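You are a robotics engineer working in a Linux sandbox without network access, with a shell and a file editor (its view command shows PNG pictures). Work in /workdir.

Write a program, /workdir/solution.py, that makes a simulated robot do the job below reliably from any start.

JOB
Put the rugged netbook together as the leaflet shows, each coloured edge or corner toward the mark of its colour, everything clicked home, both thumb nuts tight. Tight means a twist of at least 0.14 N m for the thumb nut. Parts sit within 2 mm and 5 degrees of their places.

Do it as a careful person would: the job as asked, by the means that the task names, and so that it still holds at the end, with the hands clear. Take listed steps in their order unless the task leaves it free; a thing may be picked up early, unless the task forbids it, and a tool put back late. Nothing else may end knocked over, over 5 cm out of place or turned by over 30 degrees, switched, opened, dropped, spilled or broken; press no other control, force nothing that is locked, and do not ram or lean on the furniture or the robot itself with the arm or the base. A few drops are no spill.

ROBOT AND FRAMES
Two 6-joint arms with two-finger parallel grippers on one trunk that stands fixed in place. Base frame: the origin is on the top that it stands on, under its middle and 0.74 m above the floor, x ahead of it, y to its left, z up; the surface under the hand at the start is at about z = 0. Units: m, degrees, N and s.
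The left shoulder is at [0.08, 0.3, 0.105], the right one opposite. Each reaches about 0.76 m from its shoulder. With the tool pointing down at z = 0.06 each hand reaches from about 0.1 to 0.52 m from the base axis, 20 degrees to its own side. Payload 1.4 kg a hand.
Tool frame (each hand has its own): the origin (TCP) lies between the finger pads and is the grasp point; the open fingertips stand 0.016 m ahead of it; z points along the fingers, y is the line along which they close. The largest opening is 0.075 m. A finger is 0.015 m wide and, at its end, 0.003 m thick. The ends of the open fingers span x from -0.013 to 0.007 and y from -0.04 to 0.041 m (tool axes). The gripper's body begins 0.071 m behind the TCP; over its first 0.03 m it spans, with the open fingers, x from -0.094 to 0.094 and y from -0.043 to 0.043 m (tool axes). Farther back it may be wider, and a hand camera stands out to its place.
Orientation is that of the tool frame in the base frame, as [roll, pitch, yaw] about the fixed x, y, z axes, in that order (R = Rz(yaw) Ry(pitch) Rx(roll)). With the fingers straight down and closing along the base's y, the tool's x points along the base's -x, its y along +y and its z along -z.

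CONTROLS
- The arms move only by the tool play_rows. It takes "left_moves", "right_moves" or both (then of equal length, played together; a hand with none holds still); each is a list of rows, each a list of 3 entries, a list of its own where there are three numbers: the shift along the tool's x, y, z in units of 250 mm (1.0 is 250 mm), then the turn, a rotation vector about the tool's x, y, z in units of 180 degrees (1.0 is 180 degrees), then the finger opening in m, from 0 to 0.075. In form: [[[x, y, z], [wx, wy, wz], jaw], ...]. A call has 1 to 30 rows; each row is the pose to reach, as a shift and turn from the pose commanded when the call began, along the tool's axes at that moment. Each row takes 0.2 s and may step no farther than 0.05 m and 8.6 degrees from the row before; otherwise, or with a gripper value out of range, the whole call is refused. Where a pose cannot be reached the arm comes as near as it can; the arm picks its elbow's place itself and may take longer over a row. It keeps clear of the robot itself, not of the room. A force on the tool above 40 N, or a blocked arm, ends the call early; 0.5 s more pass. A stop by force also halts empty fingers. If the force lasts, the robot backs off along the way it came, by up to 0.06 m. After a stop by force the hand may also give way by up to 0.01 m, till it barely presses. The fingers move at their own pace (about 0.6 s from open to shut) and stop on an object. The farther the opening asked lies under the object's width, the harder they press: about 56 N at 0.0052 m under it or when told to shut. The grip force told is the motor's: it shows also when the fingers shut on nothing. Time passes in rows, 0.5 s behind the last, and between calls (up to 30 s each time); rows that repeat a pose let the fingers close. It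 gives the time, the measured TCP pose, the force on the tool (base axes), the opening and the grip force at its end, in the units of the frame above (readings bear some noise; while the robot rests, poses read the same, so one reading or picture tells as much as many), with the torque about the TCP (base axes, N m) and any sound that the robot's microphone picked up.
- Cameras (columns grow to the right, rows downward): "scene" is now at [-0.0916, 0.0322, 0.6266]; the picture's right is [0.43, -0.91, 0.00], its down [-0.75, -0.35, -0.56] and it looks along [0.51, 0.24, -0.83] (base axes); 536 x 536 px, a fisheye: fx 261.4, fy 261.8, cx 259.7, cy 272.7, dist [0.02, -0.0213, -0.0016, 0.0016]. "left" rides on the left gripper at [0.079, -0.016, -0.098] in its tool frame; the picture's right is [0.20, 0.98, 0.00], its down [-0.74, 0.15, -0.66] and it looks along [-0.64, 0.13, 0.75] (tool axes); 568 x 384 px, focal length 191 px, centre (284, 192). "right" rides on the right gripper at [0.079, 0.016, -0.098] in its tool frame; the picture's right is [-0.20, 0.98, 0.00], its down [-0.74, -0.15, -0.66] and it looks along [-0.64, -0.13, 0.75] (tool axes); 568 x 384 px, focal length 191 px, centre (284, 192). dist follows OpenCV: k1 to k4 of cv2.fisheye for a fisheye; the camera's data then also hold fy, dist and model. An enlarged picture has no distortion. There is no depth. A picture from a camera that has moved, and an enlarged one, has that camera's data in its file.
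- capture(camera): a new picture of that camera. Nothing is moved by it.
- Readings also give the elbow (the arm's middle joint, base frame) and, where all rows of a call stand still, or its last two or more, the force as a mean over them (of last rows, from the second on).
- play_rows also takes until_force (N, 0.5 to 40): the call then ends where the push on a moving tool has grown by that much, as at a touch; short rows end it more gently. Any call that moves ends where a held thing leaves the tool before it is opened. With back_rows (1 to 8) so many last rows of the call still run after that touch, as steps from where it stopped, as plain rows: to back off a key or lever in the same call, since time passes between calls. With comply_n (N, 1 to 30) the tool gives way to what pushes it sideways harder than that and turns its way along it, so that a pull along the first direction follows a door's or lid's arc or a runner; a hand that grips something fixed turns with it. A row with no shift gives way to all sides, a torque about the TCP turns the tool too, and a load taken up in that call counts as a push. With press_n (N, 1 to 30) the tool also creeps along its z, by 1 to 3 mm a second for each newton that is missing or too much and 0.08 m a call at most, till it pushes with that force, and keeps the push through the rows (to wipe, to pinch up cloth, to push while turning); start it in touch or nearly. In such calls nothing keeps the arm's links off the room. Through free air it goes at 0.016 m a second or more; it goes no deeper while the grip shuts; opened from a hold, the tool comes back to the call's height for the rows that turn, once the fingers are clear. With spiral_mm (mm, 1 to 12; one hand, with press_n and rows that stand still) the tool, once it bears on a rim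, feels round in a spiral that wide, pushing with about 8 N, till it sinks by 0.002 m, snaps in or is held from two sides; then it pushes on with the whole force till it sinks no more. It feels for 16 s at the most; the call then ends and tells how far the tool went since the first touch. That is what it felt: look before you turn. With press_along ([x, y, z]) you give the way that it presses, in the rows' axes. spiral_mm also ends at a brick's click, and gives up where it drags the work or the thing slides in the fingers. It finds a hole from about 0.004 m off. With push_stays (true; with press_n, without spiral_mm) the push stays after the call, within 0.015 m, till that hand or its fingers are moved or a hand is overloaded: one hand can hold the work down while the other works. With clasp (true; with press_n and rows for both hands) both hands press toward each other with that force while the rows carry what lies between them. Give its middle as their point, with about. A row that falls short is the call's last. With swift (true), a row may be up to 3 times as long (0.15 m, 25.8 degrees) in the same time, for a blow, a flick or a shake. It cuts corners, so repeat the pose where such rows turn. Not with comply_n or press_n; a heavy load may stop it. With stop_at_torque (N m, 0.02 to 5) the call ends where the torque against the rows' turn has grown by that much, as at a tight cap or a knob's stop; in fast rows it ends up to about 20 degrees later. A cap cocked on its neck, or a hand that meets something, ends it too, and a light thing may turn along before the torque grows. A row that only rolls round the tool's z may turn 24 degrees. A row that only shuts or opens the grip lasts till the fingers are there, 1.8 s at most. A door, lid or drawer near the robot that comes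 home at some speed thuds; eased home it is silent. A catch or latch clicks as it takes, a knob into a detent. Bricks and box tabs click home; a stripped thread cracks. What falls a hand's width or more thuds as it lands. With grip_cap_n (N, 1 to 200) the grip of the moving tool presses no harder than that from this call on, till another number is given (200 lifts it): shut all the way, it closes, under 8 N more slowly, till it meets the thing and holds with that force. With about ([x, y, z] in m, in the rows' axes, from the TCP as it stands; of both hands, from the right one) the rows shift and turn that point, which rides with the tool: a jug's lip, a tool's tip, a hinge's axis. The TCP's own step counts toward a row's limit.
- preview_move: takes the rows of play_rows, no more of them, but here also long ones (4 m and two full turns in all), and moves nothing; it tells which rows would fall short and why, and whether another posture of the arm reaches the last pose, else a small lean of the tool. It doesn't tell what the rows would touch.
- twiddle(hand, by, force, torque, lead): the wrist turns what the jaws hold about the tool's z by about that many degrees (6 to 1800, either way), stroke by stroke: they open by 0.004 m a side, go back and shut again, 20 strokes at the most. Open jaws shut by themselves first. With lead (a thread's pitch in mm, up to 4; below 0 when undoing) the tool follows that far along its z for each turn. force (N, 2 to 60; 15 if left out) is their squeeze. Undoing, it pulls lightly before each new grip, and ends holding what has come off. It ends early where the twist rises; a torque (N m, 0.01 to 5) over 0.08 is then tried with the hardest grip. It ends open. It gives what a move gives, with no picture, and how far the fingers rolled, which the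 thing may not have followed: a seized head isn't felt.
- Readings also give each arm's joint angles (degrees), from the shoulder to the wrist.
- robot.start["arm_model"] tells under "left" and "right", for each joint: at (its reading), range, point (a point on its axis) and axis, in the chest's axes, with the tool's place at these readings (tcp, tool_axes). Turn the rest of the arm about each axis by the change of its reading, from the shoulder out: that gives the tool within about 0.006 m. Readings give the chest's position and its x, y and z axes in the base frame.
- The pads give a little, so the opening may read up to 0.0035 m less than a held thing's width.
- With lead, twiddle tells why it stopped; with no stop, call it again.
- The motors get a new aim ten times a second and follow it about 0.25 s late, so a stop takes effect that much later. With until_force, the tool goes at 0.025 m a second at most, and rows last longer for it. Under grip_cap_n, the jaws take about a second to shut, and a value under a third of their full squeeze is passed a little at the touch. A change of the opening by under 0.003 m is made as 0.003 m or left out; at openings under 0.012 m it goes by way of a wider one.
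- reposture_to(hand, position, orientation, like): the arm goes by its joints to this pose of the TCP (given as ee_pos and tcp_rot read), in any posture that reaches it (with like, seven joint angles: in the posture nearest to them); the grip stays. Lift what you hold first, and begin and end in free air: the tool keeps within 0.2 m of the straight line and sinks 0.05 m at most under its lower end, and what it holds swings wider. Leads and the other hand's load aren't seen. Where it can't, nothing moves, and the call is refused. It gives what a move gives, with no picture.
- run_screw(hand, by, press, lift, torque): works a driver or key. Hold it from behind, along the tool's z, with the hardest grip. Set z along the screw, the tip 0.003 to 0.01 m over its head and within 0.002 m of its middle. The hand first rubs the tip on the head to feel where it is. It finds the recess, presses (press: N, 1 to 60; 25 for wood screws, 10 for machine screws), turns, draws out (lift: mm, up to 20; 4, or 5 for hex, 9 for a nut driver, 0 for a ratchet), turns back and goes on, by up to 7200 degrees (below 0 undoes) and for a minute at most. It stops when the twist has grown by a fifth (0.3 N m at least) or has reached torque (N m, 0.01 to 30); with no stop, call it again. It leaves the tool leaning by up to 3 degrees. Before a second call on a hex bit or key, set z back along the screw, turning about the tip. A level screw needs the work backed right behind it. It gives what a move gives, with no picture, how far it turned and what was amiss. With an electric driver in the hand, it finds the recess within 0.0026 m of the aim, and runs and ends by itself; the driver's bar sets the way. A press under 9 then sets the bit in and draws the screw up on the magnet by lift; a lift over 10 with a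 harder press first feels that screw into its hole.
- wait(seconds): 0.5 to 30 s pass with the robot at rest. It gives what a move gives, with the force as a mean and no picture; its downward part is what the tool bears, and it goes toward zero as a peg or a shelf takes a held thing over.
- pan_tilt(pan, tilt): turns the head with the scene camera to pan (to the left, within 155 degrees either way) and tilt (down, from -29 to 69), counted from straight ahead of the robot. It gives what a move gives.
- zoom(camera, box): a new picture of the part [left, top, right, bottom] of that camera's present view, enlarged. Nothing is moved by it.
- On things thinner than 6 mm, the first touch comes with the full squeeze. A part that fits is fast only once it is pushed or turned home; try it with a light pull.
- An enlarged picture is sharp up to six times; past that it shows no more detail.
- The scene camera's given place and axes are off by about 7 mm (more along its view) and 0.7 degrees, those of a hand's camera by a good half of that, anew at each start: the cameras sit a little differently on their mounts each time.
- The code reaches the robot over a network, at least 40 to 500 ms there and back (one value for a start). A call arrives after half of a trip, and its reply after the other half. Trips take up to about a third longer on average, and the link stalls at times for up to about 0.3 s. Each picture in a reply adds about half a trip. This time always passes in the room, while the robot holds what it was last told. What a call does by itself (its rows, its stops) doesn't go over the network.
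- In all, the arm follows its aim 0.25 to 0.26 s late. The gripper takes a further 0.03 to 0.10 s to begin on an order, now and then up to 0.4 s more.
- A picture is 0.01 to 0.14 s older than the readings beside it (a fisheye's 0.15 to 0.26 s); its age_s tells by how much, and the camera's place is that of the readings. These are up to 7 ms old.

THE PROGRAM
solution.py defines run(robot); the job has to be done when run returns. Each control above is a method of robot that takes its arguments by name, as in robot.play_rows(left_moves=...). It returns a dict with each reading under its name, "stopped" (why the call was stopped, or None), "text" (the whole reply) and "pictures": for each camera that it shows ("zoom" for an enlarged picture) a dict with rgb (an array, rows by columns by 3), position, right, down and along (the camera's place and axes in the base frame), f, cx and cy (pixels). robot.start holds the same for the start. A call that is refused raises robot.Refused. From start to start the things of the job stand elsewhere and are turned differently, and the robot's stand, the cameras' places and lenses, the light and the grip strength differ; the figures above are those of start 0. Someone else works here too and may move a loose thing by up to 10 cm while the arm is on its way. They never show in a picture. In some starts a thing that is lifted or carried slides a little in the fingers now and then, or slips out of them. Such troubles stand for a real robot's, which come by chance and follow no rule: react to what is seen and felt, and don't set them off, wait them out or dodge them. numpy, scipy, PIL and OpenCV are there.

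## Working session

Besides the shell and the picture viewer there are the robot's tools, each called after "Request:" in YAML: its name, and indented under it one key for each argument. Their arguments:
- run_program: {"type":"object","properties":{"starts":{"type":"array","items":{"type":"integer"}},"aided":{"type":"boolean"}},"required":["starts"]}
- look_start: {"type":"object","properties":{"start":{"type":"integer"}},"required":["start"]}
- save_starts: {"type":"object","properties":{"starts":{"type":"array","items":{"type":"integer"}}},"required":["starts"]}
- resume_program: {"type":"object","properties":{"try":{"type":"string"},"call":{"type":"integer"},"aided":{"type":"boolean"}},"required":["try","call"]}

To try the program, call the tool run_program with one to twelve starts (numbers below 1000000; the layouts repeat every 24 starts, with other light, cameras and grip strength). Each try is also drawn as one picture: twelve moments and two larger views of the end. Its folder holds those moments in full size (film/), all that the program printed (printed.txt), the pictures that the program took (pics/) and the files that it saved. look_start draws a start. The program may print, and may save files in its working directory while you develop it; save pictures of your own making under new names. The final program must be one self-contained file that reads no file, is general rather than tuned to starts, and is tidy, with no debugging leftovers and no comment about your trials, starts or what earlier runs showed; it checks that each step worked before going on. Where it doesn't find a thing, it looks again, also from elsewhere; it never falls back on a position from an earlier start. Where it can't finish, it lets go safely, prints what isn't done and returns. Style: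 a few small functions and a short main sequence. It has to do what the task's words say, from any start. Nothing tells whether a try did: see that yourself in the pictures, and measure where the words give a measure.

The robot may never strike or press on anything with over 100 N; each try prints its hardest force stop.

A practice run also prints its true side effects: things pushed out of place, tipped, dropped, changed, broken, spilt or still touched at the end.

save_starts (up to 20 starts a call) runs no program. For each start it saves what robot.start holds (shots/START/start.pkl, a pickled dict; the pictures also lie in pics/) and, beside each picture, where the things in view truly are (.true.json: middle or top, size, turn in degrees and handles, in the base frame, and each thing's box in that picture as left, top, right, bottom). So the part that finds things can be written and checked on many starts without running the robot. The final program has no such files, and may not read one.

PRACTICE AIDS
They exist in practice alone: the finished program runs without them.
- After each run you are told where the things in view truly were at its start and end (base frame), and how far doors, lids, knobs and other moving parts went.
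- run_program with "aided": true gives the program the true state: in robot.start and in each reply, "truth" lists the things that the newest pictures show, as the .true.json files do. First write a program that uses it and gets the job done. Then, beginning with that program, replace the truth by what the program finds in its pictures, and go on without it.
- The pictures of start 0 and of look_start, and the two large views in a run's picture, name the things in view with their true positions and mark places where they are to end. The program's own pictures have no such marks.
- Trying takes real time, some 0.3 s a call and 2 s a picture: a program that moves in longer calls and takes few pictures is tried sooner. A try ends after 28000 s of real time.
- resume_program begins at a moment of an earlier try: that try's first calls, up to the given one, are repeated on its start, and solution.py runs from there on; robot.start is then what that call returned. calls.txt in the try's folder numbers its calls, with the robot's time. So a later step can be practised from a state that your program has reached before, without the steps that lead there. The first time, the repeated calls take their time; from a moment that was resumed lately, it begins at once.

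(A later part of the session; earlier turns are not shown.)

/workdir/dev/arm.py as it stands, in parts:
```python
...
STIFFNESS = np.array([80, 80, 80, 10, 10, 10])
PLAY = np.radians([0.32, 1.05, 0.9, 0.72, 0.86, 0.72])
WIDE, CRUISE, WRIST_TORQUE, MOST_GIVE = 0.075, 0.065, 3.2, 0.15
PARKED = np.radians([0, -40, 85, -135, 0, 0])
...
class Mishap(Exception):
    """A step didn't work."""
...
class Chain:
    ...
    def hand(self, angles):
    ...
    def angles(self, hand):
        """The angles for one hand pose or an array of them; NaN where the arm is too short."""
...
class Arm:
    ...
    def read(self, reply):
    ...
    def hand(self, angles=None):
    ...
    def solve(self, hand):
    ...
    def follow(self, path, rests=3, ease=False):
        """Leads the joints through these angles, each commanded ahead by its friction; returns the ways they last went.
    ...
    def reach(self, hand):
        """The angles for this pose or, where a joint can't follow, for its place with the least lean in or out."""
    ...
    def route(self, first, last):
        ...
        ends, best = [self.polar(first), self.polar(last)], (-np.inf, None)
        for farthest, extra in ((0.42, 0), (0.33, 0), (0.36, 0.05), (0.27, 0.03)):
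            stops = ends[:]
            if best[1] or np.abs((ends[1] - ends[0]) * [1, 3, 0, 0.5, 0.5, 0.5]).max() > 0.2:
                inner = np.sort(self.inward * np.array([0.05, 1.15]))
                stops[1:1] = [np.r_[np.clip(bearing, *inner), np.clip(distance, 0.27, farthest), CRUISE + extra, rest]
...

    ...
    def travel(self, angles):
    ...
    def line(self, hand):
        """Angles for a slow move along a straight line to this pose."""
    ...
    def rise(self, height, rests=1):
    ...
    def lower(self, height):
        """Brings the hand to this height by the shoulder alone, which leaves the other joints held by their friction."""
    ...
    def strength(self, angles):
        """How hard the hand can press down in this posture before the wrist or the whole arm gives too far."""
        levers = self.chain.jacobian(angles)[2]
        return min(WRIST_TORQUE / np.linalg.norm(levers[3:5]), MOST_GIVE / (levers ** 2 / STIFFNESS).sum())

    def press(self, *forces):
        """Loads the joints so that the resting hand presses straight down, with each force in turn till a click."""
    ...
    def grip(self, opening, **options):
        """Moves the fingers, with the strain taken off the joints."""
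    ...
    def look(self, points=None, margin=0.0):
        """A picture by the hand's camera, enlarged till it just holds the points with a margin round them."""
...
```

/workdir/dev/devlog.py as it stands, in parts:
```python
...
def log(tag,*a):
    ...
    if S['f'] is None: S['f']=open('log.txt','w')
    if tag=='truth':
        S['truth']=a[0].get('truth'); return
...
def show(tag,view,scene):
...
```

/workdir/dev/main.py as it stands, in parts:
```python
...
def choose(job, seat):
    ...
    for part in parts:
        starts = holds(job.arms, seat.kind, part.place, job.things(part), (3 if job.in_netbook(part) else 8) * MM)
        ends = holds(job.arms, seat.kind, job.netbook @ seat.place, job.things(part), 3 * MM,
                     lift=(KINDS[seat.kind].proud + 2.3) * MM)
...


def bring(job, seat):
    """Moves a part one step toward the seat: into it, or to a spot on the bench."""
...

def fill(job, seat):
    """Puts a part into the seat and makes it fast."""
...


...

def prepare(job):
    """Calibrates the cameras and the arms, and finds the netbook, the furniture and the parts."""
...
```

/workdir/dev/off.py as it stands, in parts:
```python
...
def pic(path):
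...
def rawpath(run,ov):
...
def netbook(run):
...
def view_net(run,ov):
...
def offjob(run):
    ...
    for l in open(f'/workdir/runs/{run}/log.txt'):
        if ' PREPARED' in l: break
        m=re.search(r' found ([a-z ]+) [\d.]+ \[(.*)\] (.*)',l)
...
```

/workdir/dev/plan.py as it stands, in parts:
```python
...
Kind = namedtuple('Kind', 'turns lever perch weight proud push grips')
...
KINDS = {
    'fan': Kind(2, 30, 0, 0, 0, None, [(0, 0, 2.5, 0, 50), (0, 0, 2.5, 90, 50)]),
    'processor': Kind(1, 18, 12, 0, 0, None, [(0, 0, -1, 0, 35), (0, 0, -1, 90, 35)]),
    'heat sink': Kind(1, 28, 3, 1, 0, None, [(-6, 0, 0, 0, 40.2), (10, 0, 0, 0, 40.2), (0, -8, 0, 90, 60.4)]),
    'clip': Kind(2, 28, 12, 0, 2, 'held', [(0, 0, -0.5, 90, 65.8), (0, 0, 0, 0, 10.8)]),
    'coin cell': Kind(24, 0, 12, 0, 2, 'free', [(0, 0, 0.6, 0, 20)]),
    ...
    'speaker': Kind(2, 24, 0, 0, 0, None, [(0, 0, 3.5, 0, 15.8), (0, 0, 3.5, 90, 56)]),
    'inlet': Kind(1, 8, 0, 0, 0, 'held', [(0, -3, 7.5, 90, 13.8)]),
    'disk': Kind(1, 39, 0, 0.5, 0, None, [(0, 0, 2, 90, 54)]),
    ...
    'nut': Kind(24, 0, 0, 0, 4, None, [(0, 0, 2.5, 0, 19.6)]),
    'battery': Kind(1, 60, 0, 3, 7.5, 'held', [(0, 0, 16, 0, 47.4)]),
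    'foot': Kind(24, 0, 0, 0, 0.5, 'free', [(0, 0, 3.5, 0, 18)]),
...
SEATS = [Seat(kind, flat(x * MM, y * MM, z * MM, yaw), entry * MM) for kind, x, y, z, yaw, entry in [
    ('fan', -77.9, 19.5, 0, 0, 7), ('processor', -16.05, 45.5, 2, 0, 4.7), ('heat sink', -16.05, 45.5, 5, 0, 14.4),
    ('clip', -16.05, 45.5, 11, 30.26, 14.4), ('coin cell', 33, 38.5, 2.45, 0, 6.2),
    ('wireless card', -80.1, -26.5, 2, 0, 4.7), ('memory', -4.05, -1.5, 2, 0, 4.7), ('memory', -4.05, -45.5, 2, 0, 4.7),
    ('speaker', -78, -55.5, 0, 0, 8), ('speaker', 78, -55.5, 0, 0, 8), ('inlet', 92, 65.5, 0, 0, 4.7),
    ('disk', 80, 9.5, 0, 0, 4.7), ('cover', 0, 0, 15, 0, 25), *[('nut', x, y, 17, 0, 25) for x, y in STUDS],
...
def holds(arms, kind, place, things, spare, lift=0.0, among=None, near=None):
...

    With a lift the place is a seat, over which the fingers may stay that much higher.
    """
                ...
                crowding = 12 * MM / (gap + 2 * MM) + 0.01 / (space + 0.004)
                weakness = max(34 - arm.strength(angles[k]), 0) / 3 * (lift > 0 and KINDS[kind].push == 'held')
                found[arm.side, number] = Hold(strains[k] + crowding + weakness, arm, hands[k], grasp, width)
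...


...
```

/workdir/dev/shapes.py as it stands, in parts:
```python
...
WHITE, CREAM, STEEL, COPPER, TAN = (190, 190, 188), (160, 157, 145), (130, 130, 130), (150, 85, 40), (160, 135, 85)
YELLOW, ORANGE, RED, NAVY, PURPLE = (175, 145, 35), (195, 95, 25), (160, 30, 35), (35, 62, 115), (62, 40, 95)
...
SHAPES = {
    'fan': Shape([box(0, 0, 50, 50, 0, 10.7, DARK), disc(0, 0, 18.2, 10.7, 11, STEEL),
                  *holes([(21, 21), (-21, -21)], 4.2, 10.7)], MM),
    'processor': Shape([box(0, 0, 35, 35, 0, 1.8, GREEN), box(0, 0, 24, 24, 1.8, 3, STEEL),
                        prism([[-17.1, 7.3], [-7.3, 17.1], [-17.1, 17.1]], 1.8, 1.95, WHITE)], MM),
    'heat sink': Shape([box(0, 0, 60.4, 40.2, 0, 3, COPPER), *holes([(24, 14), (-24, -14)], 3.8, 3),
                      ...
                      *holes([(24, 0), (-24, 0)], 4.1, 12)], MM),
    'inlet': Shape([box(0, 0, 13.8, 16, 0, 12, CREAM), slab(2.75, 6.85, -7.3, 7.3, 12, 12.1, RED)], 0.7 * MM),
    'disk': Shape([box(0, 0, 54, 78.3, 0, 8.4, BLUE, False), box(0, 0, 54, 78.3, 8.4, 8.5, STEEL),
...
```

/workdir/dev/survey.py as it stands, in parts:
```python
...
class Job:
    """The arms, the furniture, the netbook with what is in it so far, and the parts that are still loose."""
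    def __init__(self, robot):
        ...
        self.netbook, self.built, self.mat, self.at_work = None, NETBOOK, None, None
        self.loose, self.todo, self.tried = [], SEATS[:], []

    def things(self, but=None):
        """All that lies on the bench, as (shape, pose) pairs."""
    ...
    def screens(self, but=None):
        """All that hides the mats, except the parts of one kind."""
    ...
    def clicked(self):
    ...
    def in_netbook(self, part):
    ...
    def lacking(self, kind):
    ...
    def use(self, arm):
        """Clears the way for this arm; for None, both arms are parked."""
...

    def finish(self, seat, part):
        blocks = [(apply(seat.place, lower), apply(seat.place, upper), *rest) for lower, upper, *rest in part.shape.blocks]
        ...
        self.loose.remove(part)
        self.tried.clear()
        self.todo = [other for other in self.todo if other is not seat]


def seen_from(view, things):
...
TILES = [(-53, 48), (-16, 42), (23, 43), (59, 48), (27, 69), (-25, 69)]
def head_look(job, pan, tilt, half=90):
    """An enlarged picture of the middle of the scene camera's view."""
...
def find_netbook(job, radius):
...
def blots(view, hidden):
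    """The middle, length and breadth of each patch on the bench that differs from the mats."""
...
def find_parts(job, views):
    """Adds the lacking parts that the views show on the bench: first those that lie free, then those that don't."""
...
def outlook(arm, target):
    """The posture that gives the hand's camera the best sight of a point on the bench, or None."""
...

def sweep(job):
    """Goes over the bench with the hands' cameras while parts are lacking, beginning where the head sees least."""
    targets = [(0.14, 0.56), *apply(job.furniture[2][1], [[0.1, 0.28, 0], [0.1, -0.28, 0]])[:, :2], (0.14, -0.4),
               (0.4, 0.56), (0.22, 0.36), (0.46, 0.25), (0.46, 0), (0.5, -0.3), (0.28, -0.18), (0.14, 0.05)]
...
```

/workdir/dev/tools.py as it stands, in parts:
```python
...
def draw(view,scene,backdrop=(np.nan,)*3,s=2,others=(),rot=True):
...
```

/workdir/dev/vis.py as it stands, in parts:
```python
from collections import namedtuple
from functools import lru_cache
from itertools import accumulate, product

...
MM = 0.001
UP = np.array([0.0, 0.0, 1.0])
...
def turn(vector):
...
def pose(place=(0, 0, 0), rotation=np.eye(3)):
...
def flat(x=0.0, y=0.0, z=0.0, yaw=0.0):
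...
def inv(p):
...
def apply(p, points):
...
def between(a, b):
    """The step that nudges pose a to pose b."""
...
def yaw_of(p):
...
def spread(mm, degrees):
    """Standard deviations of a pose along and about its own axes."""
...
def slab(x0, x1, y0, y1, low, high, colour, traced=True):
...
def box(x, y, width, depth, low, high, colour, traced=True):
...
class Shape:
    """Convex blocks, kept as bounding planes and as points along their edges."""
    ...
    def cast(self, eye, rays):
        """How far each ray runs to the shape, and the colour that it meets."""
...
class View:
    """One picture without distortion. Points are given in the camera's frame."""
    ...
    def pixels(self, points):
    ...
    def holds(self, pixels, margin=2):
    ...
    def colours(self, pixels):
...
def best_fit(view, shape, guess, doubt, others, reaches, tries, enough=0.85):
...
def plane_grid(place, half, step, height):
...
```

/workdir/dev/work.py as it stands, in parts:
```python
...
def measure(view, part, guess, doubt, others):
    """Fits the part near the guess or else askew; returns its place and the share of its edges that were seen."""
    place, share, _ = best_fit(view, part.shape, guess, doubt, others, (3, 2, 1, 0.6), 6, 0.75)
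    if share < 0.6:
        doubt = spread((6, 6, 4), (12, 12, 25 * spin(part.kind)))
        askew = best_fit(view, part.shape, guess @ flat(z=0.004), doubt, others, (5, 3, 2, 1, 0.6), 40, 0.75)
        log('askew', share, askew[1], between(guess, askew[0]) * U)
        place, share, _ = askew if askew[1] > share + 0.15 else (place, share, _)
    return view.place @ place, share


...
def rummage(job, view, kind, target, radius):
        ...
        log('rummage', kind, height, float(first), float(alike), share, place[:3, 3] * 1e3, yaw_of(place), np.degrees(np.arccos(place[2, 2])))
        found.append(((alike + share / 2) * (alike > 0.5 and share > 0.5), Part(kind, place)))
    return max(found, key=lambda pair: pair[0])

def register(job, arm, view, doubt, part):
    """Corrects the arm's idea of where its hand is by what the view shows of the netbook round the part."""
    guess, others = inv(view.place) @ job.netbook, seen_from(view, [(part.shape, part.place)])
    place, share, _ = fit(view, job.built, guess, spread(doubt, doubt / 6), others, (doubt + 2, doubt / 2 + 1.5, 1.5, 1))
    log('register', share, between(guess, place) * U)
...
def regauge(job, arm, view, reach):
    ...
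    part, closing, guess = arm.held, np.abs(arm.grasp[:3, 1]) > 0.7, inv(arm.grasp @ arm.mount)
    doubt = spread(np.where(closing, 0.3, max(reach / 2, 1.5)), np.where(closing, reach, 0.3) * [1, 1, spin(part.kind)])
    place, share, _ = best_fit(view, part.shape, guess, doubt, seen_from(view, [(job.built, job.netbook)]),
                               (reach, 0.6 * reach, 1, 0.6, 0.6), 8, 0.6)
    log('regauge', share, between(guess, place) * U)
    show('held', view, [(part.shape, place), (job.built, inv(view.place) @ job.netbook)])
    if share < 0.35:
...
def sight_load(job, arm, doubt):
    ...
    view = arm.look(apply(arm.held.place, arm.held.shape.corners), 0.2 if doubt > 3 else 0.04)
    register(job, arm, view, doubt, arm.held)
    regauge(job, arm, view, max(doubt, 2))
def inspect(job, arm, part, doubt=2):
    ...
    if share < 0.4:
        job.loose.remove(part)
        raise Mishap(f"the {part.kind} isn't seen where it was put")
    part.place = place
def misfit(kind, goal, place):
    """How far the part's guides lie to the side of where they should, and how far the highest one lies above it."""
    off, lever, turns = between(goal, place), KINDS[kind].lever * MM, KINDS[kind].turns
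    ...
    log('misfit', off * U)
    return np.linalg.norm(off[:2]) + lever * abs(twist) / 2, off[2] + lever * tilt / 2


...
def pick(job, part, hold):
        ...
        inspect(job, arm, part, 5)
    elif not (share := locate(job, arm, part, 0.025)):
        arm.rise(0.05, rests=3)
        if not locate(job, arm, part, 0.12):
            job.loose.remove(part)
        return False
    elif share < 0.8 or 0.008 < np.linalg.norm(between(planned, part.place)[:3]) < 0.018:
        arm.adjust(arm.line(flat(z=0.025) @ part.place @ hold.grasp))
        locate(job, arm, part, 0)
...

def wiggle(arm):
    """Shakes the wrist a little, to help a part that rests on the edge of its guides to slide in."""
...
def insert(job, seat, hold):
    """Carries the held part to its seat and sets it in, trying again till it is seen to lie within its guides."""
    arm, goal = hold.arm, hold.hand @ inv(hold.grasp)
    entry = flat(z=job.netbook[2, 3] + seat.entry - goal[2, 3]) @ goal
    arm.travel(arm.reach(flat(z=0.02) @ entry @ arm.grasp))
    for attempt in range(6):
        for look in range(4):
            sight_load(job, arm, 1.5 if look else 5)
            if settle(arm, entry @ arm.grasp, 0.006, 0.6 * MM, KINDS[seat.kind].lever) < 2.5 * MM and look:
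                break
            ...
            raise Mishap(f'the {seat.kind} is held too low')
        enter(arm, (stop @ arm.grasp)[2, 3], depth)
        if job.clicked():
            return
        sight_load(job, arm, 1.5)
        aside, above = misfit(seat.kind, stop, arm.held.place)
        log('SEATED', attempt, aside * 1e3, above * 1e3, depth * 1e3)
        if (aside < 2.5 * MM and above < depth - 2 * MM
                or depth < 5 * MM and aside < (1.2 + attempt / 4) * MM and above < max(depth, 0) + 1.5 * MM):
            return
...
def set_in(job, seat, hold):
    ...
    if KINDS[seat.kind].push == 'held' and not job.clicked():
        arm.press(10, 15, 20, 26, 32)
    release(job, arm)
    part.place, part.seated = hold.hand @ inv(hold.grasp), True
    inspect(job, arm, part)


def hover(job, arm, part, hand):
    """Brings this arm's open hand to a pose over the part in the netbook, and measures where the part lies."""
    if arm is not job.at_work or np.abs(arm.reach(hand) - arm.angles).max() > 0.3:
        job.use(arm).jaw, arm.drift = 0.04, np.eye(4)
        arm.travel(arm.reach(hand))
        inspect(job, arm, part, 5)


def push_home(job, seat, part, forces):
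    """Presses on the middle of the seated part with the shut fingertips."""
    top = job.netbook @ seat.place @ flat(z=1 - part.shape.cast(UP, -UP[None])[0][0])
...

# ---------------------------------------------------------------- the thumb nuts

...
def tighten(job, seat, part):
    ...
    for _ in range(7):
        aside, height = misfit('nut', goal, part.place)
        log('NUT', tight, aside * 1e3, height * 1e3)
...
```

```bash
cd /workdir/dev && cat > t_inlet.py <<'E'
from off import *
ims=[]
def model(w,d,h): return Shape([box(0, 0, w, d, 0, h, CREAM), slab(w/2-4.15, w/2-.05, -d/2+.7, d/2-.7, h, h+.1, RED)], 0.7 * MM)
for run,ov in [('022_start1',52),('022_start1',53),('022_start1',54),('022_start18',35),('022_start18',36)]:
    v,net,sh=view_net(run,ov); seat=net@SEATS[10].place; out=[]
    for w,d,h in [(13.8,16,12),(13.6,15.7,12),(13.4,15.5,12),(13.8,16,11.5)]:
        S=model(w,d,h); p,s,_=best_fit(v,S,seat,spread((3,3,2),(2,2,4)),[(NETBOOK,net)],(3,2,1,.6),6,.99)
        q,s2,_=best_fit(v,S,seat@flat(z=.002),spread((4,4,3),(12,12,15)),[(NETBOOK,net)],(5,3,2,1,.6),40,.99)
        print(run,ov,(w,d,h),round(sh,2),round(s,2),(between(seat,p)*U).round(1),round(s2,2),(between(seat,q)*U).round(1))
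        if w==13.8 and h==12: 
            im=draw(v,[(S,q),(NETBOOK,net)],s=3); c=(v.pixels(apply(p,[0,0,.006]))*3).astype(int)
            ims.append(cv2.resize(cv2.getRectSubPix(im,(600,500),(float(c[0]),float(c[1]))),(480,400)))
ims.append(ims[0]*0)
cv2.imwrite('/workdir/tmp/m0.png',np.vstack([np.hstack(ims[:3]),np.hstack(ims[3:])]))
E
python t_inlet.py; sed -n 1,25p tools.py
```

```text
022_start1 52 (13.8, 16, 12) 0.74 0.98 [-0.5  1.  -1.9  1.  -1.2  0.1] 0.99 [-0.2  1.  -1.8  1.2 -2.3 -0.2]
022_start1 52 (13.6, 15.7, 12) 0.74 0.98 [ 0.1 -0.2  0.1  1.3 -2.2 -0.4] 0.98 [ 0.2 -0.2  0.2  1.6 -2.7 -0.6]
022_start1 52 (13.4, 15.5, 12) 0.74 0.98 [ 0.4 -1.   1.4  1.6 -2.3 -0.6] 0.98 [ 0.5 -1.1  1.7  1.8 -2.6 -0.7]
022_start1 52 (13.8, 16, 11.5) 0.74 0.99 [-0.5  1.2 -1.6  1.1 -1.1  0.1] 0.99 [-0.1  0.7 -0.9  1.  -3.  -0.4]
022_start1 53 (13.8, 16, 12) 0.75 0.99 [-0.6  1.  -2.   0.8 -1.2  0. ] 1.0 [-0.2  0.7 -1.5  0.8 -2.8 -0.4]
022_start1 53 (13.6, 15.7, 12) 0.75 0.99 [ 0.  -0.2  0.2  1.1 -2.3 -0.5] 0.99 [ 0.1 -0.2  0.2  1.4 -2.5 -0.5]
022_start1 53 (13.4, 15.5, 12) 0.75 0.84 [-0.3 -0.6  0.9  1.3 -0.2  0.2] 0.98 [ 0.4 -1.1  1.9  1.6 -2.5 -0.6]
022_start1 53 (13.8, 16, 11.5) 0.75 0.99 [-0.7  1.2 -1.7  0.9 -1.1  0.1] 0.99 [-0.1  0.5 -0.8  0.4 -3.  -0.4]
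022_start1 54 (13.8, 16, 12) 0.77 0.99 [-0.7  1.  -2.   0.8 -1.1  0.1] 1.0 [-0.5  1.  -1.9  0.9 -2.2 -0.2]
022_start1 54 (13.6, 15.7, 12) 0.77 0.99 [-0.1 -0.3  0.2  1.1 -2.3 -0.5] 0.99 [ 0.  -0.3  0.3  1.3 -2.6 -0.6]
022_start1 54 (13.4, 15.5, 12) 0.77 0.85 [-0.4 -0.7  1.   1.3 -0.3  0.2] 0.99 [ 0.3 -1.2  1.9  1.6 -2.6 -0.7]
022_start1 54 (13.8, 16, 11.5) 0.77 0.99 [-0.8  1.1 -1.6  0.8 -1.   0.1] 0.99 [-0.2  0.4 -0.7  0.4 -3.  -0.4]
022_start18 35 (13.8, 16, 12) 0.81 0.78 [-0.8  0.  -0.9 -0.5 -1.9 -2.7] 1.0 [ -0.6  -1.5  -0.3 -13.9  -2.5  -0.8]
022_start18 35 (13.6, 15.7, 12) 0.81 0.81 [-0.4 -0.9  0.5 -0.6 -2.5 -2.3] 1.0 [ -0.3  -2.3   1.2 -13.5  -2.4  -0.9]
022_start18 35 (13.4, 15.5, 12) 0.81 0.78 [-0.2 -1.4  1.4 -0.8 -2.4 -2.1] 0.99 [ -0.1  -3.    2.4 -13.2  -2.3  -1. ]
022_start18 35 (13.8, 16, 11.5) 0.81 0.81 [-0.5 -0.7  0.5 -0.8 -2.9 -2.3] 1.0 [ -0.4  -2.2   1.2 -14.7  -2.9  -0.5]
022_start18 36 (13.8, 16, 12) 0.75 0.96 [-0.1 -0.1 -0.3  0.  -0.3 -0.4] 0.88 [-0.  -0.   0.1  0.1 -1.7 -0.6]
022_start18 36 (13.6, 15.7, 12) 0.75 0.87 [-0.2 -0.   0.1 -0.2 -0.7 -0.3] 0.88 [-0.5  0.   1.1 -1.  -1.9 -1. ]
022_start18 36 (13.4, 15.5, 12) 0.75 0.88 [-0.5  0.1  0.7 -0.5 -0.7 -0.2] 0.87 [-0.8  0.3  1.8 -1.2 -2.1 -0.7]
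022_start18 36 (13.8, 16, 11.5) 0.75 0.87 [ 0.  -0.2 -0.1 -0.1 -0.3 -0.3] 0.88 [-0.2 -0.   0.7 -0.  -0.9 -0.6]
import sys; sys.path.insert(0,'/workdir/dev')
from vis import *
import pickle, json, glob
from stitch import load, gam
def draw(view,scene,backdrop=(np.nan,)*3,s=2,others=(),rot=True):
    im=cv2.resize(gam(np.clip(view.rgb,0,255)),None,fx=s,fy=s,interpolation=cv2.INTER_CUBIC)[:,:,::-1].copy()
    for k,(sh,pl) in enumerate(scene):
        idx,n,ch=expected_edges(view,sh,pl,[x for j,x in enumerate(scene) if j!=k]+list(others),3000)
        px=(view.pixels(apply(pl,sh.edges[idx,:3]))+.5)*s-.5
        for p in px: cv2.circle(im,tuple(int(v) for v in np.round(p*16)),12,[(255,0,255),(0,255,255),(255,255,0)][k%3],-1,cv2.LINE_AA,4)
    return im[::-1,::-1].copy() if rot else im
def fit_params(build,p0,data,reaches=(2,1,.6,.5),backdrop=(np.nan,)*3,sig=3.,free_pose=None,spacing=1.0137*MM,quiet=False):
    """build(p)->prisms; data: list of [views, place, others, guess]; joint fit of parameters (mm) and, optionally, poses"""
    names=list(p0); p=dict(p0); n=len(names); N=n+(6*len(data) if free_pose is not None else 0)
    for reach in reaches:
        cache={}
        def shape_for(arg):
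            if arg not in cache:
                bl=(lambda p:build(p)) if arg is None else (lambda p:build(p,arg))
                sh=Shape(bl(p),spacing); dP=[]
                for k in names:
                    for eps in (1e-4,-1e-4):
                        s2=Shape(bl({**p,k:p[k]+eps}),spacing)
                        if len(s2.edges)==len(sh.edges) and np.abs(s2.edges[:,:3]-sh.edges[:,:3]).max()<1e-5: break
                    else: raise Exception(k)
```

```bash
cd /workdir && mkdir -p backup/c9a && cp dev/{vis,shapes,arm,plan,survey,work,main}.py backup/c9a/ && cd dev && python - <<'E'
def sub(f,a,b,n=1):
    s=open(f).read(); assert s.count(a)==n,(f,a,s.count(a)); open(f,'w').write(s.replace(a,b))
sub('shapes.py',"Shape([box(0, 0, 13.8, 16, 0, 12, CREAM), slab(2.75, 6.85, -7.3, 7.3, 12, 12.1, RED)], 0.7 * MM)","Shape([box(0, 0, 13.6, 15.75, 0, 12, CREAM), slab(2.65, 6.75, -7.2, 7.2, 12, 12.1, RED)], 0.7 * MM)")
sub('plan.py',"'inlet': Kind(1, 8, 0, 0, 0, 'held', [(0, -3, 7.5, 90, 13.8)])","'inlet': Kind(1, 8, 0, 0, 0, None, [(0, -3, 7.5, 90, 13.6)])")
sub('plan.py',"'battery': Kind(1, 60, 0, 3, 7.5, 'held',","'battery': Kind(1, 70, 0, 3, 5, 'free',")
sub('plan.py',"('clip', -16.05, 45.5, 11, 30.26, 14.4)","('clip', -16.05, 45.5, 10.5, 30.26, 14.4)")
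sub('plan.py',"weakness = max(34 - arm.strength(angles[k]), 0) / 3 * (lift > 0 and KINDS[kind].push == 'held')","weakness = max(30 - arm.strength(angles[k]), 0) / 1.5 * (lift > 0 and KINDS[kind].push == 'held')")
sub('plan.py',"With a lift the place is a seat, over which the fingers may stay that much higher.","In the netbook, where the fingers may have to stay higher, lift tells by how much.")
sub('arm.py',"WIDE, CRUISE, WRIST_TORQUE, MOST_GIVE = 0.075, 0.065, 3.2, 0.15","WIDE, CRUISE, SHOULDER_TORQUE, WRIST_TORQUE = 0.075, 0.065, 11.2, 3.2")
sub('arm.py','''before the wrist or the whole arm gives too far."""''','''before the shoulder or the wrist gives too far."""''')
sub('arm.py',"return min(WRIST_TORQUE / np.linalg.norm(levers[3:5]), MOST_GIVE / (levers ** 2 / STIFFNESS).sum())","return min(SHOULDER_TORQUE / abs(levers[1]), WRIST_TORQUE / np.linalg.norm(levers[3:5]))")
sub('arm.py','''        for farthest, extra in ((0.42, 0), (0.33, 0), (0.36, 0.05), (0.27, 0.03)):
''','''        for outmost, farthest, extra in ((0.05, 0.42, 0), (0.05, 0.33, 0), (-1.5, 0.33, 0), (0.05, 0.36, 0.05), (0.05, 0.27, 0.03)):
''')
sub('arm.py',"inner = np.sort(self.inward * np.array([0.05, 1.15]))","inner = np.sort(self.inward * np.array([outmost, 1.15]))")

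sub('survey.py',"self.loose, self.todo, self.tried = [], SEATS[:], []","self.loose, self.todo, self.tried, self.last_seen = [], SEATS[:], [], None")
sub('survey.py','''    def finish(self, seat, part):''','''    def lose(self, part):
        self.loose.remove(part)
        self.last_seen = part.place[:3, 3] * [1, 1, 0] + 0.02 * UP

    def finish(self, seat, part):''')

sub('work.py','''    if share < 0.6:
        doubt = spread((6, 6, 4), (12, 12, 25 * spin(part.kind)))
        askew = best_fit(view, part.shape, guess @ flat(z=0.004), doubt, others, (5, 3, 2, 1, 0.6), 40, 0.75)
        log('askew', share, askew[1], between(guess, askew[0]) * U)
        place, share, _ = askew if askew[1] > share + 0.15 else (place, share, _)
''','''    if share < 0.85:
        tilt = min(12, 0.45 / np.abs(part.shape.corners).max())
        doubt = spread((6, 6, 4), (tilt, tilt, 1.5 * tilt * spin(part.kind)))
        askew = best_fit(view, part.shape, guess @ flat(z=0.003), doubt, others, (5, 3, 2, 1, 0.6), 40 if share < 0.7 else 15)
        log('askew', share, askew[1], between(guess, askew[0]) * U)
        place, share, _ = askew if askew[1] > share + 0.1 else (place, share, _)
''')
sub('work.py',"(3, 2, 1, 0.6), 6, 0.75)","(3, 2, 1, 0.6), 6)")
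sub('work.py',"(alike > 0.5 and share > 0.5)","(alike > 0.4 and share > 0.5)")
sub('work.py','''def register(job, arm, view, doubt, part):
    """Corrects the arm's idea of where its hand is by what the view shows of the netbook round the part."""
    guess, others = inv(view.place) @ job.netbook, seen_from(view, [(part.shape, part.place)])
''','''def register(job, arm, view, doubt):
    """Corrects the arm's idea of where its hand is by what the view shows of the netbook."""
    guess = inv(view.place) @ job.netbook
    others = seen_from(view, [(part.shape, part.place) for part in job.loose if part is arm.held or job.in_netbook(part)])
''')
sub('work.py',"register(job, arm, view, doubt, arm.held)","register(job, arm, view, doubt)")
sub('work.py',"register(job, arm, view, doubt, part)","register(job, arm, view, doubt)")
sub('work.py','''    doubt = spread(np.where(closing, 0.3, max(reach / 2, 1.5)), np.where(closing, reach, 0.3) * [1, 1, spin(part.kind)])
    place, share, _ = best_fit(view, part.shape, guess, doubt, seen_from(view, [(job.built, job.netbook)]),
                               (reach, 0.6 * reach, 1, 0.6, 0.6), 8, 0.6)
    log('regauge', share, between(guess, place) * U)
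''','''    others, share = seen_from(view, [(job.built, job.netbook)]), -1
    for shift, pivot, tries in ((max(reach / 2, 1.5), reach, 8), (5, 8, 30)):
        doubt = spread(np.where(closing, 0.3, shift), np.where(closing, pivot, shift / 8) * [1, 1, spin(part.kind)])
        if share < 0.6:
            found = best_fit(view, part.shape, guess, doubt, others, (min(pivot, 5), min(0.6 * pivot, 3), 1, 0.6, 0.6), tries, 0.7)
            log('regauge', found[1], between(guess, found[0]) * U)
            place, share = found[:2] if found[1] > share + 0.08 else (place, share)
''')
sub('work.py','''        job.loose.remove(part)
        raise Mishap(f"the {part.kind} isn't seen where it was put")''','''        job.lose(part)
        raise Mishap(f"the {part.kind} isn't seen where it was put")''')
sub('work.py','''    """How far the part's guides lie to the side of where they should, and how far the highest one lies above it."""''','''    """How far the part's guides lie to the side of the goal and how far above it, and the part's tilt."""''')
sub('work.py',"off[2] + lever * tilt / 2\n","off[2] + lever * tilt / 2, tilt\n")
sub('work.py','''    elif not (share := locate(job, arm, part, 0.025)):
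        arm.rise(0.05, rests=3)
        if not locate(job, arm, part, 0.12):
            job.loose.remove(part)
        return False
    elif share < 0.8 or 0.008 < np.linalg.norm(between(planned, part.place)[:3]) < 0.018:
''','''    elif not (share := locate(job, arm, part, 0.025)) or np.linalg.norm(between(planned, part.place)[:3]) > 0.018:
        arm.rise(0.05, rests=3)
        if not locate(job, arm, part, 0.12) and not share:
            job.lose(part)
        return False
    elif share < 0.8 or np.linalg.norm(between(planned, part.place)[:3]) > 0.008:
''')
sub('work.py','''def wiggle(arm):''','''FIRM = (10, 15, 20, 25, 30, 35)

# The battery goes into its tight bay one end first, slides to the wall there and lets the other end down. These are its
# shifts (mm) and tilts (degrees) from where it would lie level with the rim.
TIPPING = [pose(np.array(shift) * MM, turn([0, np.radians(tilt), 0])) for *shift, tilt in [
    (-5, 2.5, 7, 4), (-5, 2.5, -2, 4), (6, 2.5, -2, 4), (6, 2.5, -7, 0), (3, -3, -8, 0)]]


def wiggle(arm):''')
sub('work.py','''    arm, goal = hold.arm, hold.hand @ inv(hold.grasp)
    entry = flat(z=job.netbook[2, 3] + seat.entry - goal[2, 3]) @ goal
    arm.travel(arm.reach(flat(z=0.02) @ entry @ arm.grasp))
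''','''    arm, goal, lever = hold.arm, hold.hand @ inv(hold.grasp), KINDS[seat.kind].lever
    entry = flat(z=job.netbook[2, 3] + seat.entry - goal[2, 3]) @ goal
    first, *later = [entry @ step for step in TIPPING] if seat.kind == 'battery' else [entry]
    arm.travel(arm.reach(flat(z=0.02) @ first @ arm.grasp))
''')
sub('work.py',"if settle(arm, entry @ arm.grasp, 0.006, 0.6 * MM, KINDS[seat.kind].lever) < 2.5 * MM and look:","if settle(arm, first @ arm.grasp, 0.006, (1.5 if later else 0.6) * MM, lever) < 2.5 * MM and look:")
sub('work.py','''        enter(arm, (stop @ arm.grasp)[2, 3], depth)
''','''        for place in later:
            arm.follow(arm.line(place @ arm.grasp))
            log('tipped', between(entry, arm.hand() @ inv(arm.grasp)) * U, arm.reply.get(arm.side + '_mean force'))
        enter(arm, (stop @ arm.grasp)[2, 3], depth)
''')
sub('work.py','''        aside, above = misfit(seat.kind, stop, arm.held.place)
''','''        aside, above, tilt = misfit(seat.kind, stop, arm.held.place)
''')
sub('work.py','''        if (aside < 2.5 * MM and above < depth - 2 * MM
''','''        if (aside < 2.5 * MM and above < depth - 2 * MM and tilt * lever < 4
''')
sub('work.py','''        arm.press(10, 15, 20, 26, 32)
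    release(job, arm)
    part.place, part.seated = hold.hand @ inv(hold.grasp), True
    inspect(job, arm, part)
''','''        arm.press(*FIRM)
    release(job, arm)
    part.place, part.seated = flat(z=KINDS[seat.kind].proud * MM) @ hold.hand @ inv(hold.grasp), True
''')
s=open('work.py').read()
a=s.index('def hover('); b=s.index('def push_home(')
s=s[:a]+'''def hover(job, arm, part, hand):
    """Brings this arm's open hand to a pose over the part in the netbook, and measures where the part lies."""
    far = arm is not job.at_work or arm.hand()[2, 3] > 0.15 or np.abs(arm.reach(hand) - arm.angles).max() > 0.3
    if far:
        job.use(arm).jaw, arm.drift = 0.04, np.eye(4)
        arm.travel(arm.reach(hand))
    inspect(job, arm, part, 5 if far else 2)


'''+s[b:]
a=s.index('def push_home('); b=s.index('# ---------------------------------------------------------------- the thumb nuts')
s=s[:a]+'''def push(arm, hand, rise, forces):
    """Presses with the shut fingertips where they would be in this pose, coming from that far above it."""
    arm.grip(0.0)
    settle(arm, hand, rise, 1.5 * MM, 0)
    arm.lower(hand[2, 3] - 2 * MM)
    before = arm.hand()[2, 3] - hand[2, 3]
    arm.press(*forces)
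    log('PUSHED', before * 1e3, between(hand, arm.hand()) * U, arm.clicked)
    arm.rise(0.012)
    arm.jaw = 0.04
    arm.rise(0.012, rests=3)


def secure(job, seat, part):
    """Pushes on the middle of the part till it has clicked or, if it has no catch, is seen to lie flat in its seat."""
    kind, goal = KINDS[seat.kind], job.netbook @ seat.place
    top = goal @ flat(z=1 - part.shape.cast(UP, -UP[None])[0][0])
    hold = min(holds(job.arms, 'fingertips', top, job.things(part), 0, 3 * MM, near=job.at_work).values(),
               key=lambda hold: hold.strain)
    log('push', hold.arm.side, hold.strain, hold.arm.strength(hold.arm.solve(hold.hand)))
    for pushes in range(4):
        if job.clicked():
            return
        hover(job, hold.arm, part, flat(z=kind.proud * MM + 0.022) @ hold.hand)
        aside, above, tilt = misfit(seat.kind, goal, part.place)
        square = aside < 2.2 * MM and above < (kind.proud + 2.2) * MM and tilt < np.radians(3)
        log('CHECK', seat.kind, aside * 1e3, above * 1e3, np.degrees(tilt), square)
        if square and pushes and not kind.push:
            return
        if aside > 3.5 * MM or tilt * kind.lever > 4 or pushes > 1 + square:
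            break
        push(hold.arm, hold.hand, max(above, 0) + 0.006, FIRM if kind.push and (square or pushes) else FIRM[:1])
    part.seated = False
    raise Mishap(f"the {seat.kind} doesn't lie in its seat")


'''+s[b:]
s=s.replace("aside, height = misfit('nut', goal, part.place)","aside, height, _ = misfit('nut', goal, part.place)")
open('work.py','w').write(s)

s=open('main.py').read()
a=s.index('def fill('); b=s.index('def prepare(')
s=s[:a]+'''def look_near(job, kind, target, radius):
    """Looks down on a spot with the nearer hand's camera, and takes note of a part that lies there."""
    for arm in sorted(job.arms, key=lambda arm: np.linalg.norm(arm.base[:3, 3] - target)):
        arm.jaw, arm.drift = WIDE, np.eye(4)
        if job.lacking(kind) > 0 and (angles := outlook(arm, target)) is not None:
            job.use(arm).travel(angles)
            with suppress(Mishap):
                register(job, arm, arm.look(), 6)
            view = arm.look([target], radius + np.abs(SHAPES[kind].corners).max())
            rating, part = rummage(job, view, kind, target, radius)
            log('RUMMAGED', kind, rating, part.place[:3, 3] * 1e3, yaw_of(part.place), np.degrees(np.arccos(part.place[2, 2])))
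            log('TRUE', kind, part.place)
            show('rummage', view, [(part.shape, inv(view.place) @ part.place)])
            if rating > 0.9:
                job.loose.append(part)


def look_for(job, kind):
    """Looks for a lacking part: where it was last seen, over the bench and in the netbook."""
    if job.last_seen is not None:
        look_near(job, kind, job.last_seen, 0.07)
    if job.lacking(kind) > 0:
        job.use(None)
        find_parts(job, [head_look(job, *tile) for tile in TILES])
    for x in (-0.08, 0.08) if job.last_seen is not None else ():
        look_near(job, kind, apply(job.netbook, [x, 0.02, 0]), 0.1)
    sweep(job)
    if not any(part.kind == kind for part in job.loose):
        raise Mishap(f'no {kind} is seen')


def fill(job, seat):
    """Puts a part into the seat and makes it fast."""
    for _ in range(8):
        for part in [part for part in job.loose if part.seated]:
            (tighten if seat.kind == 'nut' else secure)(job, seat, part)
            return job.finish(seat, part)
        if job.lacking(seat.kind) > 0:
            look_for(job, seat.kind)
        bring(job, seat)
    raise Mishap(f"the {seat.kind} gets no nearer to its seat")


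def let_go(job):
    """Puts back what a hand still holds, frees the fingers and parks the arms."""
    for arm in job.arms:
        if part := arm.held:
            part.place = arm.hand() @ inv(arm.grasp)
            arm.rise(0.02, rests=5)
        if part and arm.width > 4 * MM:
            lay_down(job, arm, part.home)
        elif part:
            arm.held = None
            job.lose(part)
        elif arm.hand()[2, 3] < CRUISE:
            arm.grip(arm.width + 0.008, grip_cap_n=200)
            arm.rise(0.03)
    job.use(None)


def recover(job):
    """Clears the hands after a mishap, and looks whether the netbook has been moved."""
    let_go(job)
    before = job.netbook
    with suppress(Mishap):
        find_netbook(job, 0.12)
    log('netbook', between(before, job.netbook) * U)
    if np.abs(between(before, job.netbook) * [1, 1, 1, 0, 0, 0.15]).max() < 5 * MM:
        job.netbook = before


def persist(job, tries, step, *arguments):
    """Runs a step, clearing up and beginning anew each time that it goes wrong; returns whether it worked."""
    for attempt in range(tries):
        try:
            if attempt:
                recover(job)
            step(job, *arguments)
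            return True
        except Exception as trouble:
            print(trouble)
            log('MISHAP', trouble if isinstance(trouble, Mishap) else __import__('traceback').format_exc())
    return False


'''+s[b:]
s=s.replace('''        starts = holds(job.arms, seat.kind, part.place, job.things(part), (3 if job.in_netbook(part) else 8) * MM)
''','''        spare, lift = (3 * MM, 2.3 * MM) if job.in_netbook(part) else (8 * MM, 0)
        starts = holds(job.arms, seat.kind, part.place, job.things(part), spare, lift)
''')
s=s.replace('''    sweep(job)
    return views
''','''    log('views', views)
    sweep(job)


def run(robot):
    job = Job(robot)
    if persist(job, 3, prepare):
        while job.todo and persist(job, 8, fill, job.todo[0]):
            pass
    persist(job, 3, let_go)
    print('Not fitted: ' + ', '.join(seat.kind for seat in job.todo) if job.todo else 'The netbook is put together.')
''')
open('main.py','w').write(s)
sub('vis.py',"from collections import namedtuple\n","from collections import namedtuple\nfrom contextlib import suppress\n")
sub('survey.py',"        self.tried.clear()\n        self.todo = [other for other in self.todo if other is not seat]","        self.todo, self.tried, self.last_seen = [other for other in self.todo if other is not seat], [], None")
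sub('devlog.py',"    if tag=='truth':","""    if tag=='views':
        import pickle; pickle.dump([(v.rgb.astype(np.uint8),v.f,v.centre,v.told,v.place) for v in a[0]],open('views.pkl','wb')); return
    if tag=='truth':""")
E
sed -i "s/if ' PREPARED' in l: break/if ' PREPARED' in l or ' direct ' in l: break/" off.py; python t_choose.py 022_start18 022_start0 022_start1 022_start8
```

```text
022_start18 fan:l7+7 proc:l1+3 heat:r4+6 clip:l6+5 coin:l3+4 wire:l2+3 memo:l2+3 memo:r3+5 spea:l2+3 spea:r2+3 inle:l*2+2 disk:l2+2 cove:l1+1 nut:r2+4 nut:r2+2 batt:l2+3 foot:l2+4 foot:l1+2 foot:l2+3 foot:l2+2 37s
022_start0 fan:l2+2 proc:l1+3 heat:r3+7 clip:r*3+2 coin:r3+6 wire:l3+3 memo:l2+3 memo:r3+5 spea:l1+3 spea:l2+2 inle:l4+4 disk:l2+2 cove:l2+2 nut:r2+3 nut:r3+2 batt:l1+3 foot:l2+3 foot:l6+4 foot:l9+8 foot:NONE 44s
022_start1 fan:l2+2 proc:l1+3 heat:r4+8 clip:l3+3 coin:l2+4 wire:l3+5 memo:l2+3 memo:r3+6 spea:r*7+3 spea:l2+2 inle:l*2+3 disk:l2+2 cove:l1+2 nut:r2+4 nut:r3+3 batt:l1+3 foot:l2+5 foot:l2+2 foot:l2+2 foot:l4+3 28s
022_start8 fan:l2+2 proc:l1+3 heat:l2+4 clip:r*2+2 coin:r2+6 wire:l2+3 memo:l2+3 memo:r3+5 spea:l3+4 spea:l4+2 inle:l*8+7 disk:l2+2 cove:l2+2 nut:r2+4 nut:r4+3 batt:l1+3 foot:l2+3 foot:l1+2 foot:l5+4 foot:l6+5 32s
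```

```bash
cd /workdir && grep -h "PREPARED\| found foot\| sweep " runs/022_start0/log.txt | grep -v " pic " | cut -c1-150; python - <<'E'
import sys; sys.path.insert(0,'dev')
import truth
from shapes import *
print([(k,(P[:2,3]*1e3).round()) for k,P in truth.parts(0) if k in('foot','nut')])
E
grep -h "^TRUTH" runs/022_start0/log.txt | cut -c1-300; grep "cand foot" runs/022_start0/log.txt | awk '$4>0.5' | cut -c1-100 | head -20
```

```text
123/188 found foot 1.42 [566.25 506.96  -0.  ] -0.03
123/188 found foot 1.39 [162.66 287.03  -0.  ] 0.12
123/188 found foot 1.36 [322.73 334.39  -0.  ] -0.04
176/268 sweep 0.14 0.56 ['foot']
186/279 sweep 0.65 0.43 ['foot']
201/296 sweep 0.65 -0.13 ['foot']
213/310 sweep 0.14 -0.40 ['foot']
236/335 sweep 0.40 0.56 ['foot']
251/351 sweep 0.22 0.36 ['foot']
263/364 sweep 0.46 0.25 ['foot']
271/374 sweep 0.46 0 ['foot']
286/389 sweep 0.50 -0.30 ['foot']
294/398 sweep 0.28 -0.18 ['foot']
315/419 sweep 0.14 0.05 ['foot']
315/419 PREPARED [('foot', 1)]
[('foot', array([320., 336.])), ('foot', array([660., 398.]))]
TRUTH [{'name': 'processor', 'centre': [0.176, -0.091, 0.014], 'size': [0.035, 0.035, 0.003], 'yaw': 7.0, 'tilt': 0, 'foot_top_z': [0.012, 0.015]}, {'name': 'blower fan', 'centre': [0.487, 0.285, 0.006], 'size': [0.05, 0.05, 0.011], 'yaw': 106.0, 'tilt': 0, 'foot_top_z': [0.0, 0.011]}, {'name': 'cop
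123/156 cand foot 0.92 1.00 [566.25 506.96] -0.03
123/160 cand foot 0.94 0.85 [322.73 334.39] -0.04
123/170 cand foot 0.95 0.88 [162.66 287.03] 0.12
123/182 cand foot 0.55 0.70 [ 189.54 -168.64] 0.02
123/195 cand foot 0.78 0.56 [ 362.17 -241.29] -0.01
123/205 cand foot 0.79 0.53 [ 377.58 -232.73] 0.09
123/229 cand foot 0.80 0.59 [ 376.06 -236.76] 0.07
186/279 cand foot 0.78 0.94 [574.27 501.59] -0.08
186/279 cand foot 0.65 0.66 [566.68 496.99] 0.09
236/334 cand foot 0.88 0.94 [575.88 491.53] 0.03
271/374 cand foot 0.58 0.58 [ 364.82 -277.77] -0.00
294/398 cand foot 0.67 0.34 [ 337.72 -350.47] 0.05
315/418 cand foot 0.54 0.58 [ 351.3  -289.15] 0.01
315/419 cand foot 0.64 0.71 [ 357.72 -288.66] -0.01
```

```bash
cd /workdir && grep " furniture " runs/022_start0/log.txt | cut -c1-150; python - <<'E'
import sys; sys.path.insert(0,'dev')
from off import *
job,V=offjob('022_start0')
ims=[cv2.imread(f) for f in sorted(glob.glob('runs/022_start0/ov/00[25]_sweep.jpg'))]
for v in V[2:4]:
    v.blind=[]
    im=draw(v,[(SHAPES['foot'],inv(v.place)@flat(.657,.395))],s=1,rot=False); 
    L=job.furniture[2][1]
    for p in v.pixels(apply(inv(v.place)@L,LEAFLET.corners)): cv2.circle(im,tuple(int(x) for x in p),3,(0,0,255),-1)
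    ims.append(im)
print([i.shape for i in ims])
cv2.imwrite('tmp/m0.png',np.vstack([np.hstack(ims[:2]),cv2.resize(np.hstack(ims[2:]),(1136,568))]))
E
```

```text
16/58 furniture 716.00 702.00 -458.00 [528.   144.78] [ 246.46 -163.69] 7.13
123/150 furniture 744.00 722.00 -474.00 [548.   147.52] [ 261.64 -171.64] 6.84
[(384, 568, 3), (384, 568, 3), (536, 536, 3), (536, 536, 3)]
```

View /workdir/tmp/m0.png

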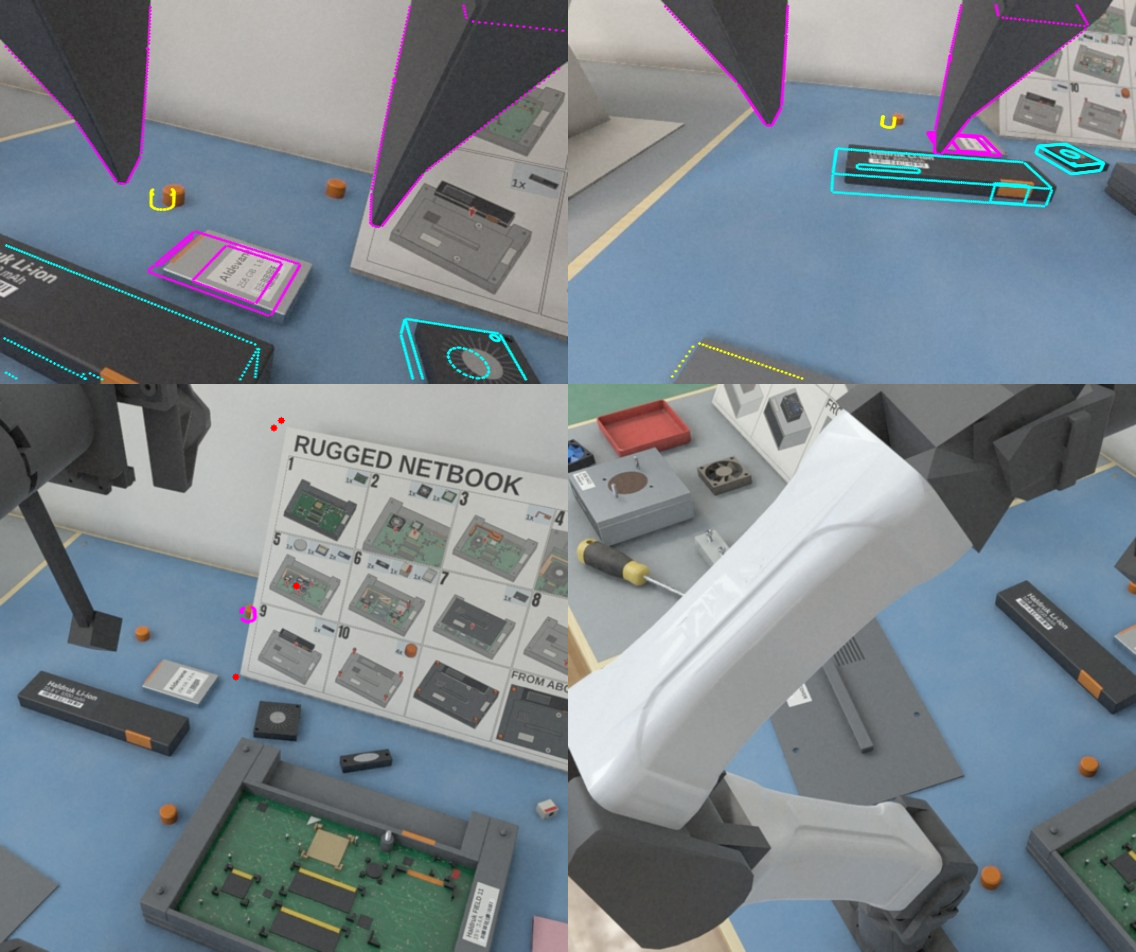

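```bash
cd /workdir && cat > dev/t_sw.py <<'E'
from off import *
import survey
job,V=offjob('022_start0')
v=View(pic(rawpath('022_start0',2))); v.place=v.told; v.blind=[]
print(v.place[:3,3])
hid=job.screens()
for m,s in blots(v,hid): print((m[:2,3]*1e3).round(),(s*1e3).round())
grid = plane_grid(inv(v.place) @ flat(0.6, 0.42), (0.16, 0.16), 2 * MM, 6 * MM)
found,ben,valid=rectify(v,grid,seen_from(v,hid))
im=np.hstack([v.colours(v.pixels(grid))[...,::-1],np.repeat(np.clip(np.linalg.norm(found,axis=2)*500,0,255)[...,None],3,2),np.repeat(valid[...,None]*255,3,2)])
cv2.imwrite('/workdir/tmp/m0.png',cv2.resize(im.astype(np.uint8),None,fx=2.5,fy=2.5))
survey.log=lambda *a:print(*a)
find_parts(job,[v])
E
python dev/t_sw.py
```

```text
[0.29 0.34 0.17]
[582. 603.] [ 37. 104.]
[563. 516.] [36. 58.]
[391. 468.] [19. 84.]
[498. 427.] [76. 86.]
[500. 279.] [14. 18.]
[502. 292.] [45. 71.]
[533. 305.] [ 12. 122.]
cand foot 0.09000106900930405 0.8181818181818182 [482.27 287.6 ] 0.03444921057026009
cand foot 0.3941393494606018 0.4642857142857143 [599.68 603.27] 0.03423567716601789
cand foot 0.8335936665534973 0.8695652173913043 [550.21 516.01] 0.02226331024422613
cand foot 0.30970069766044617 0.7142857142857143 [384.2  434.85] 0.03492712724172767
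cand foot 0.40734854340553284 0.4074074074074074 [481.68 456.07] -0.005089200860338697
cand foot 0.09000106900930405 0.8181818181818182 [482.27 287.6 ] 0.03444921057026009
cand foot 0.19781869649887085 0.39285714285714285 [491.77 310.44] 0.2520987036313664
cand foot 0.26006338000297546 0.6551724137931034 [596.85 360.61] -0.09177897787615094
```

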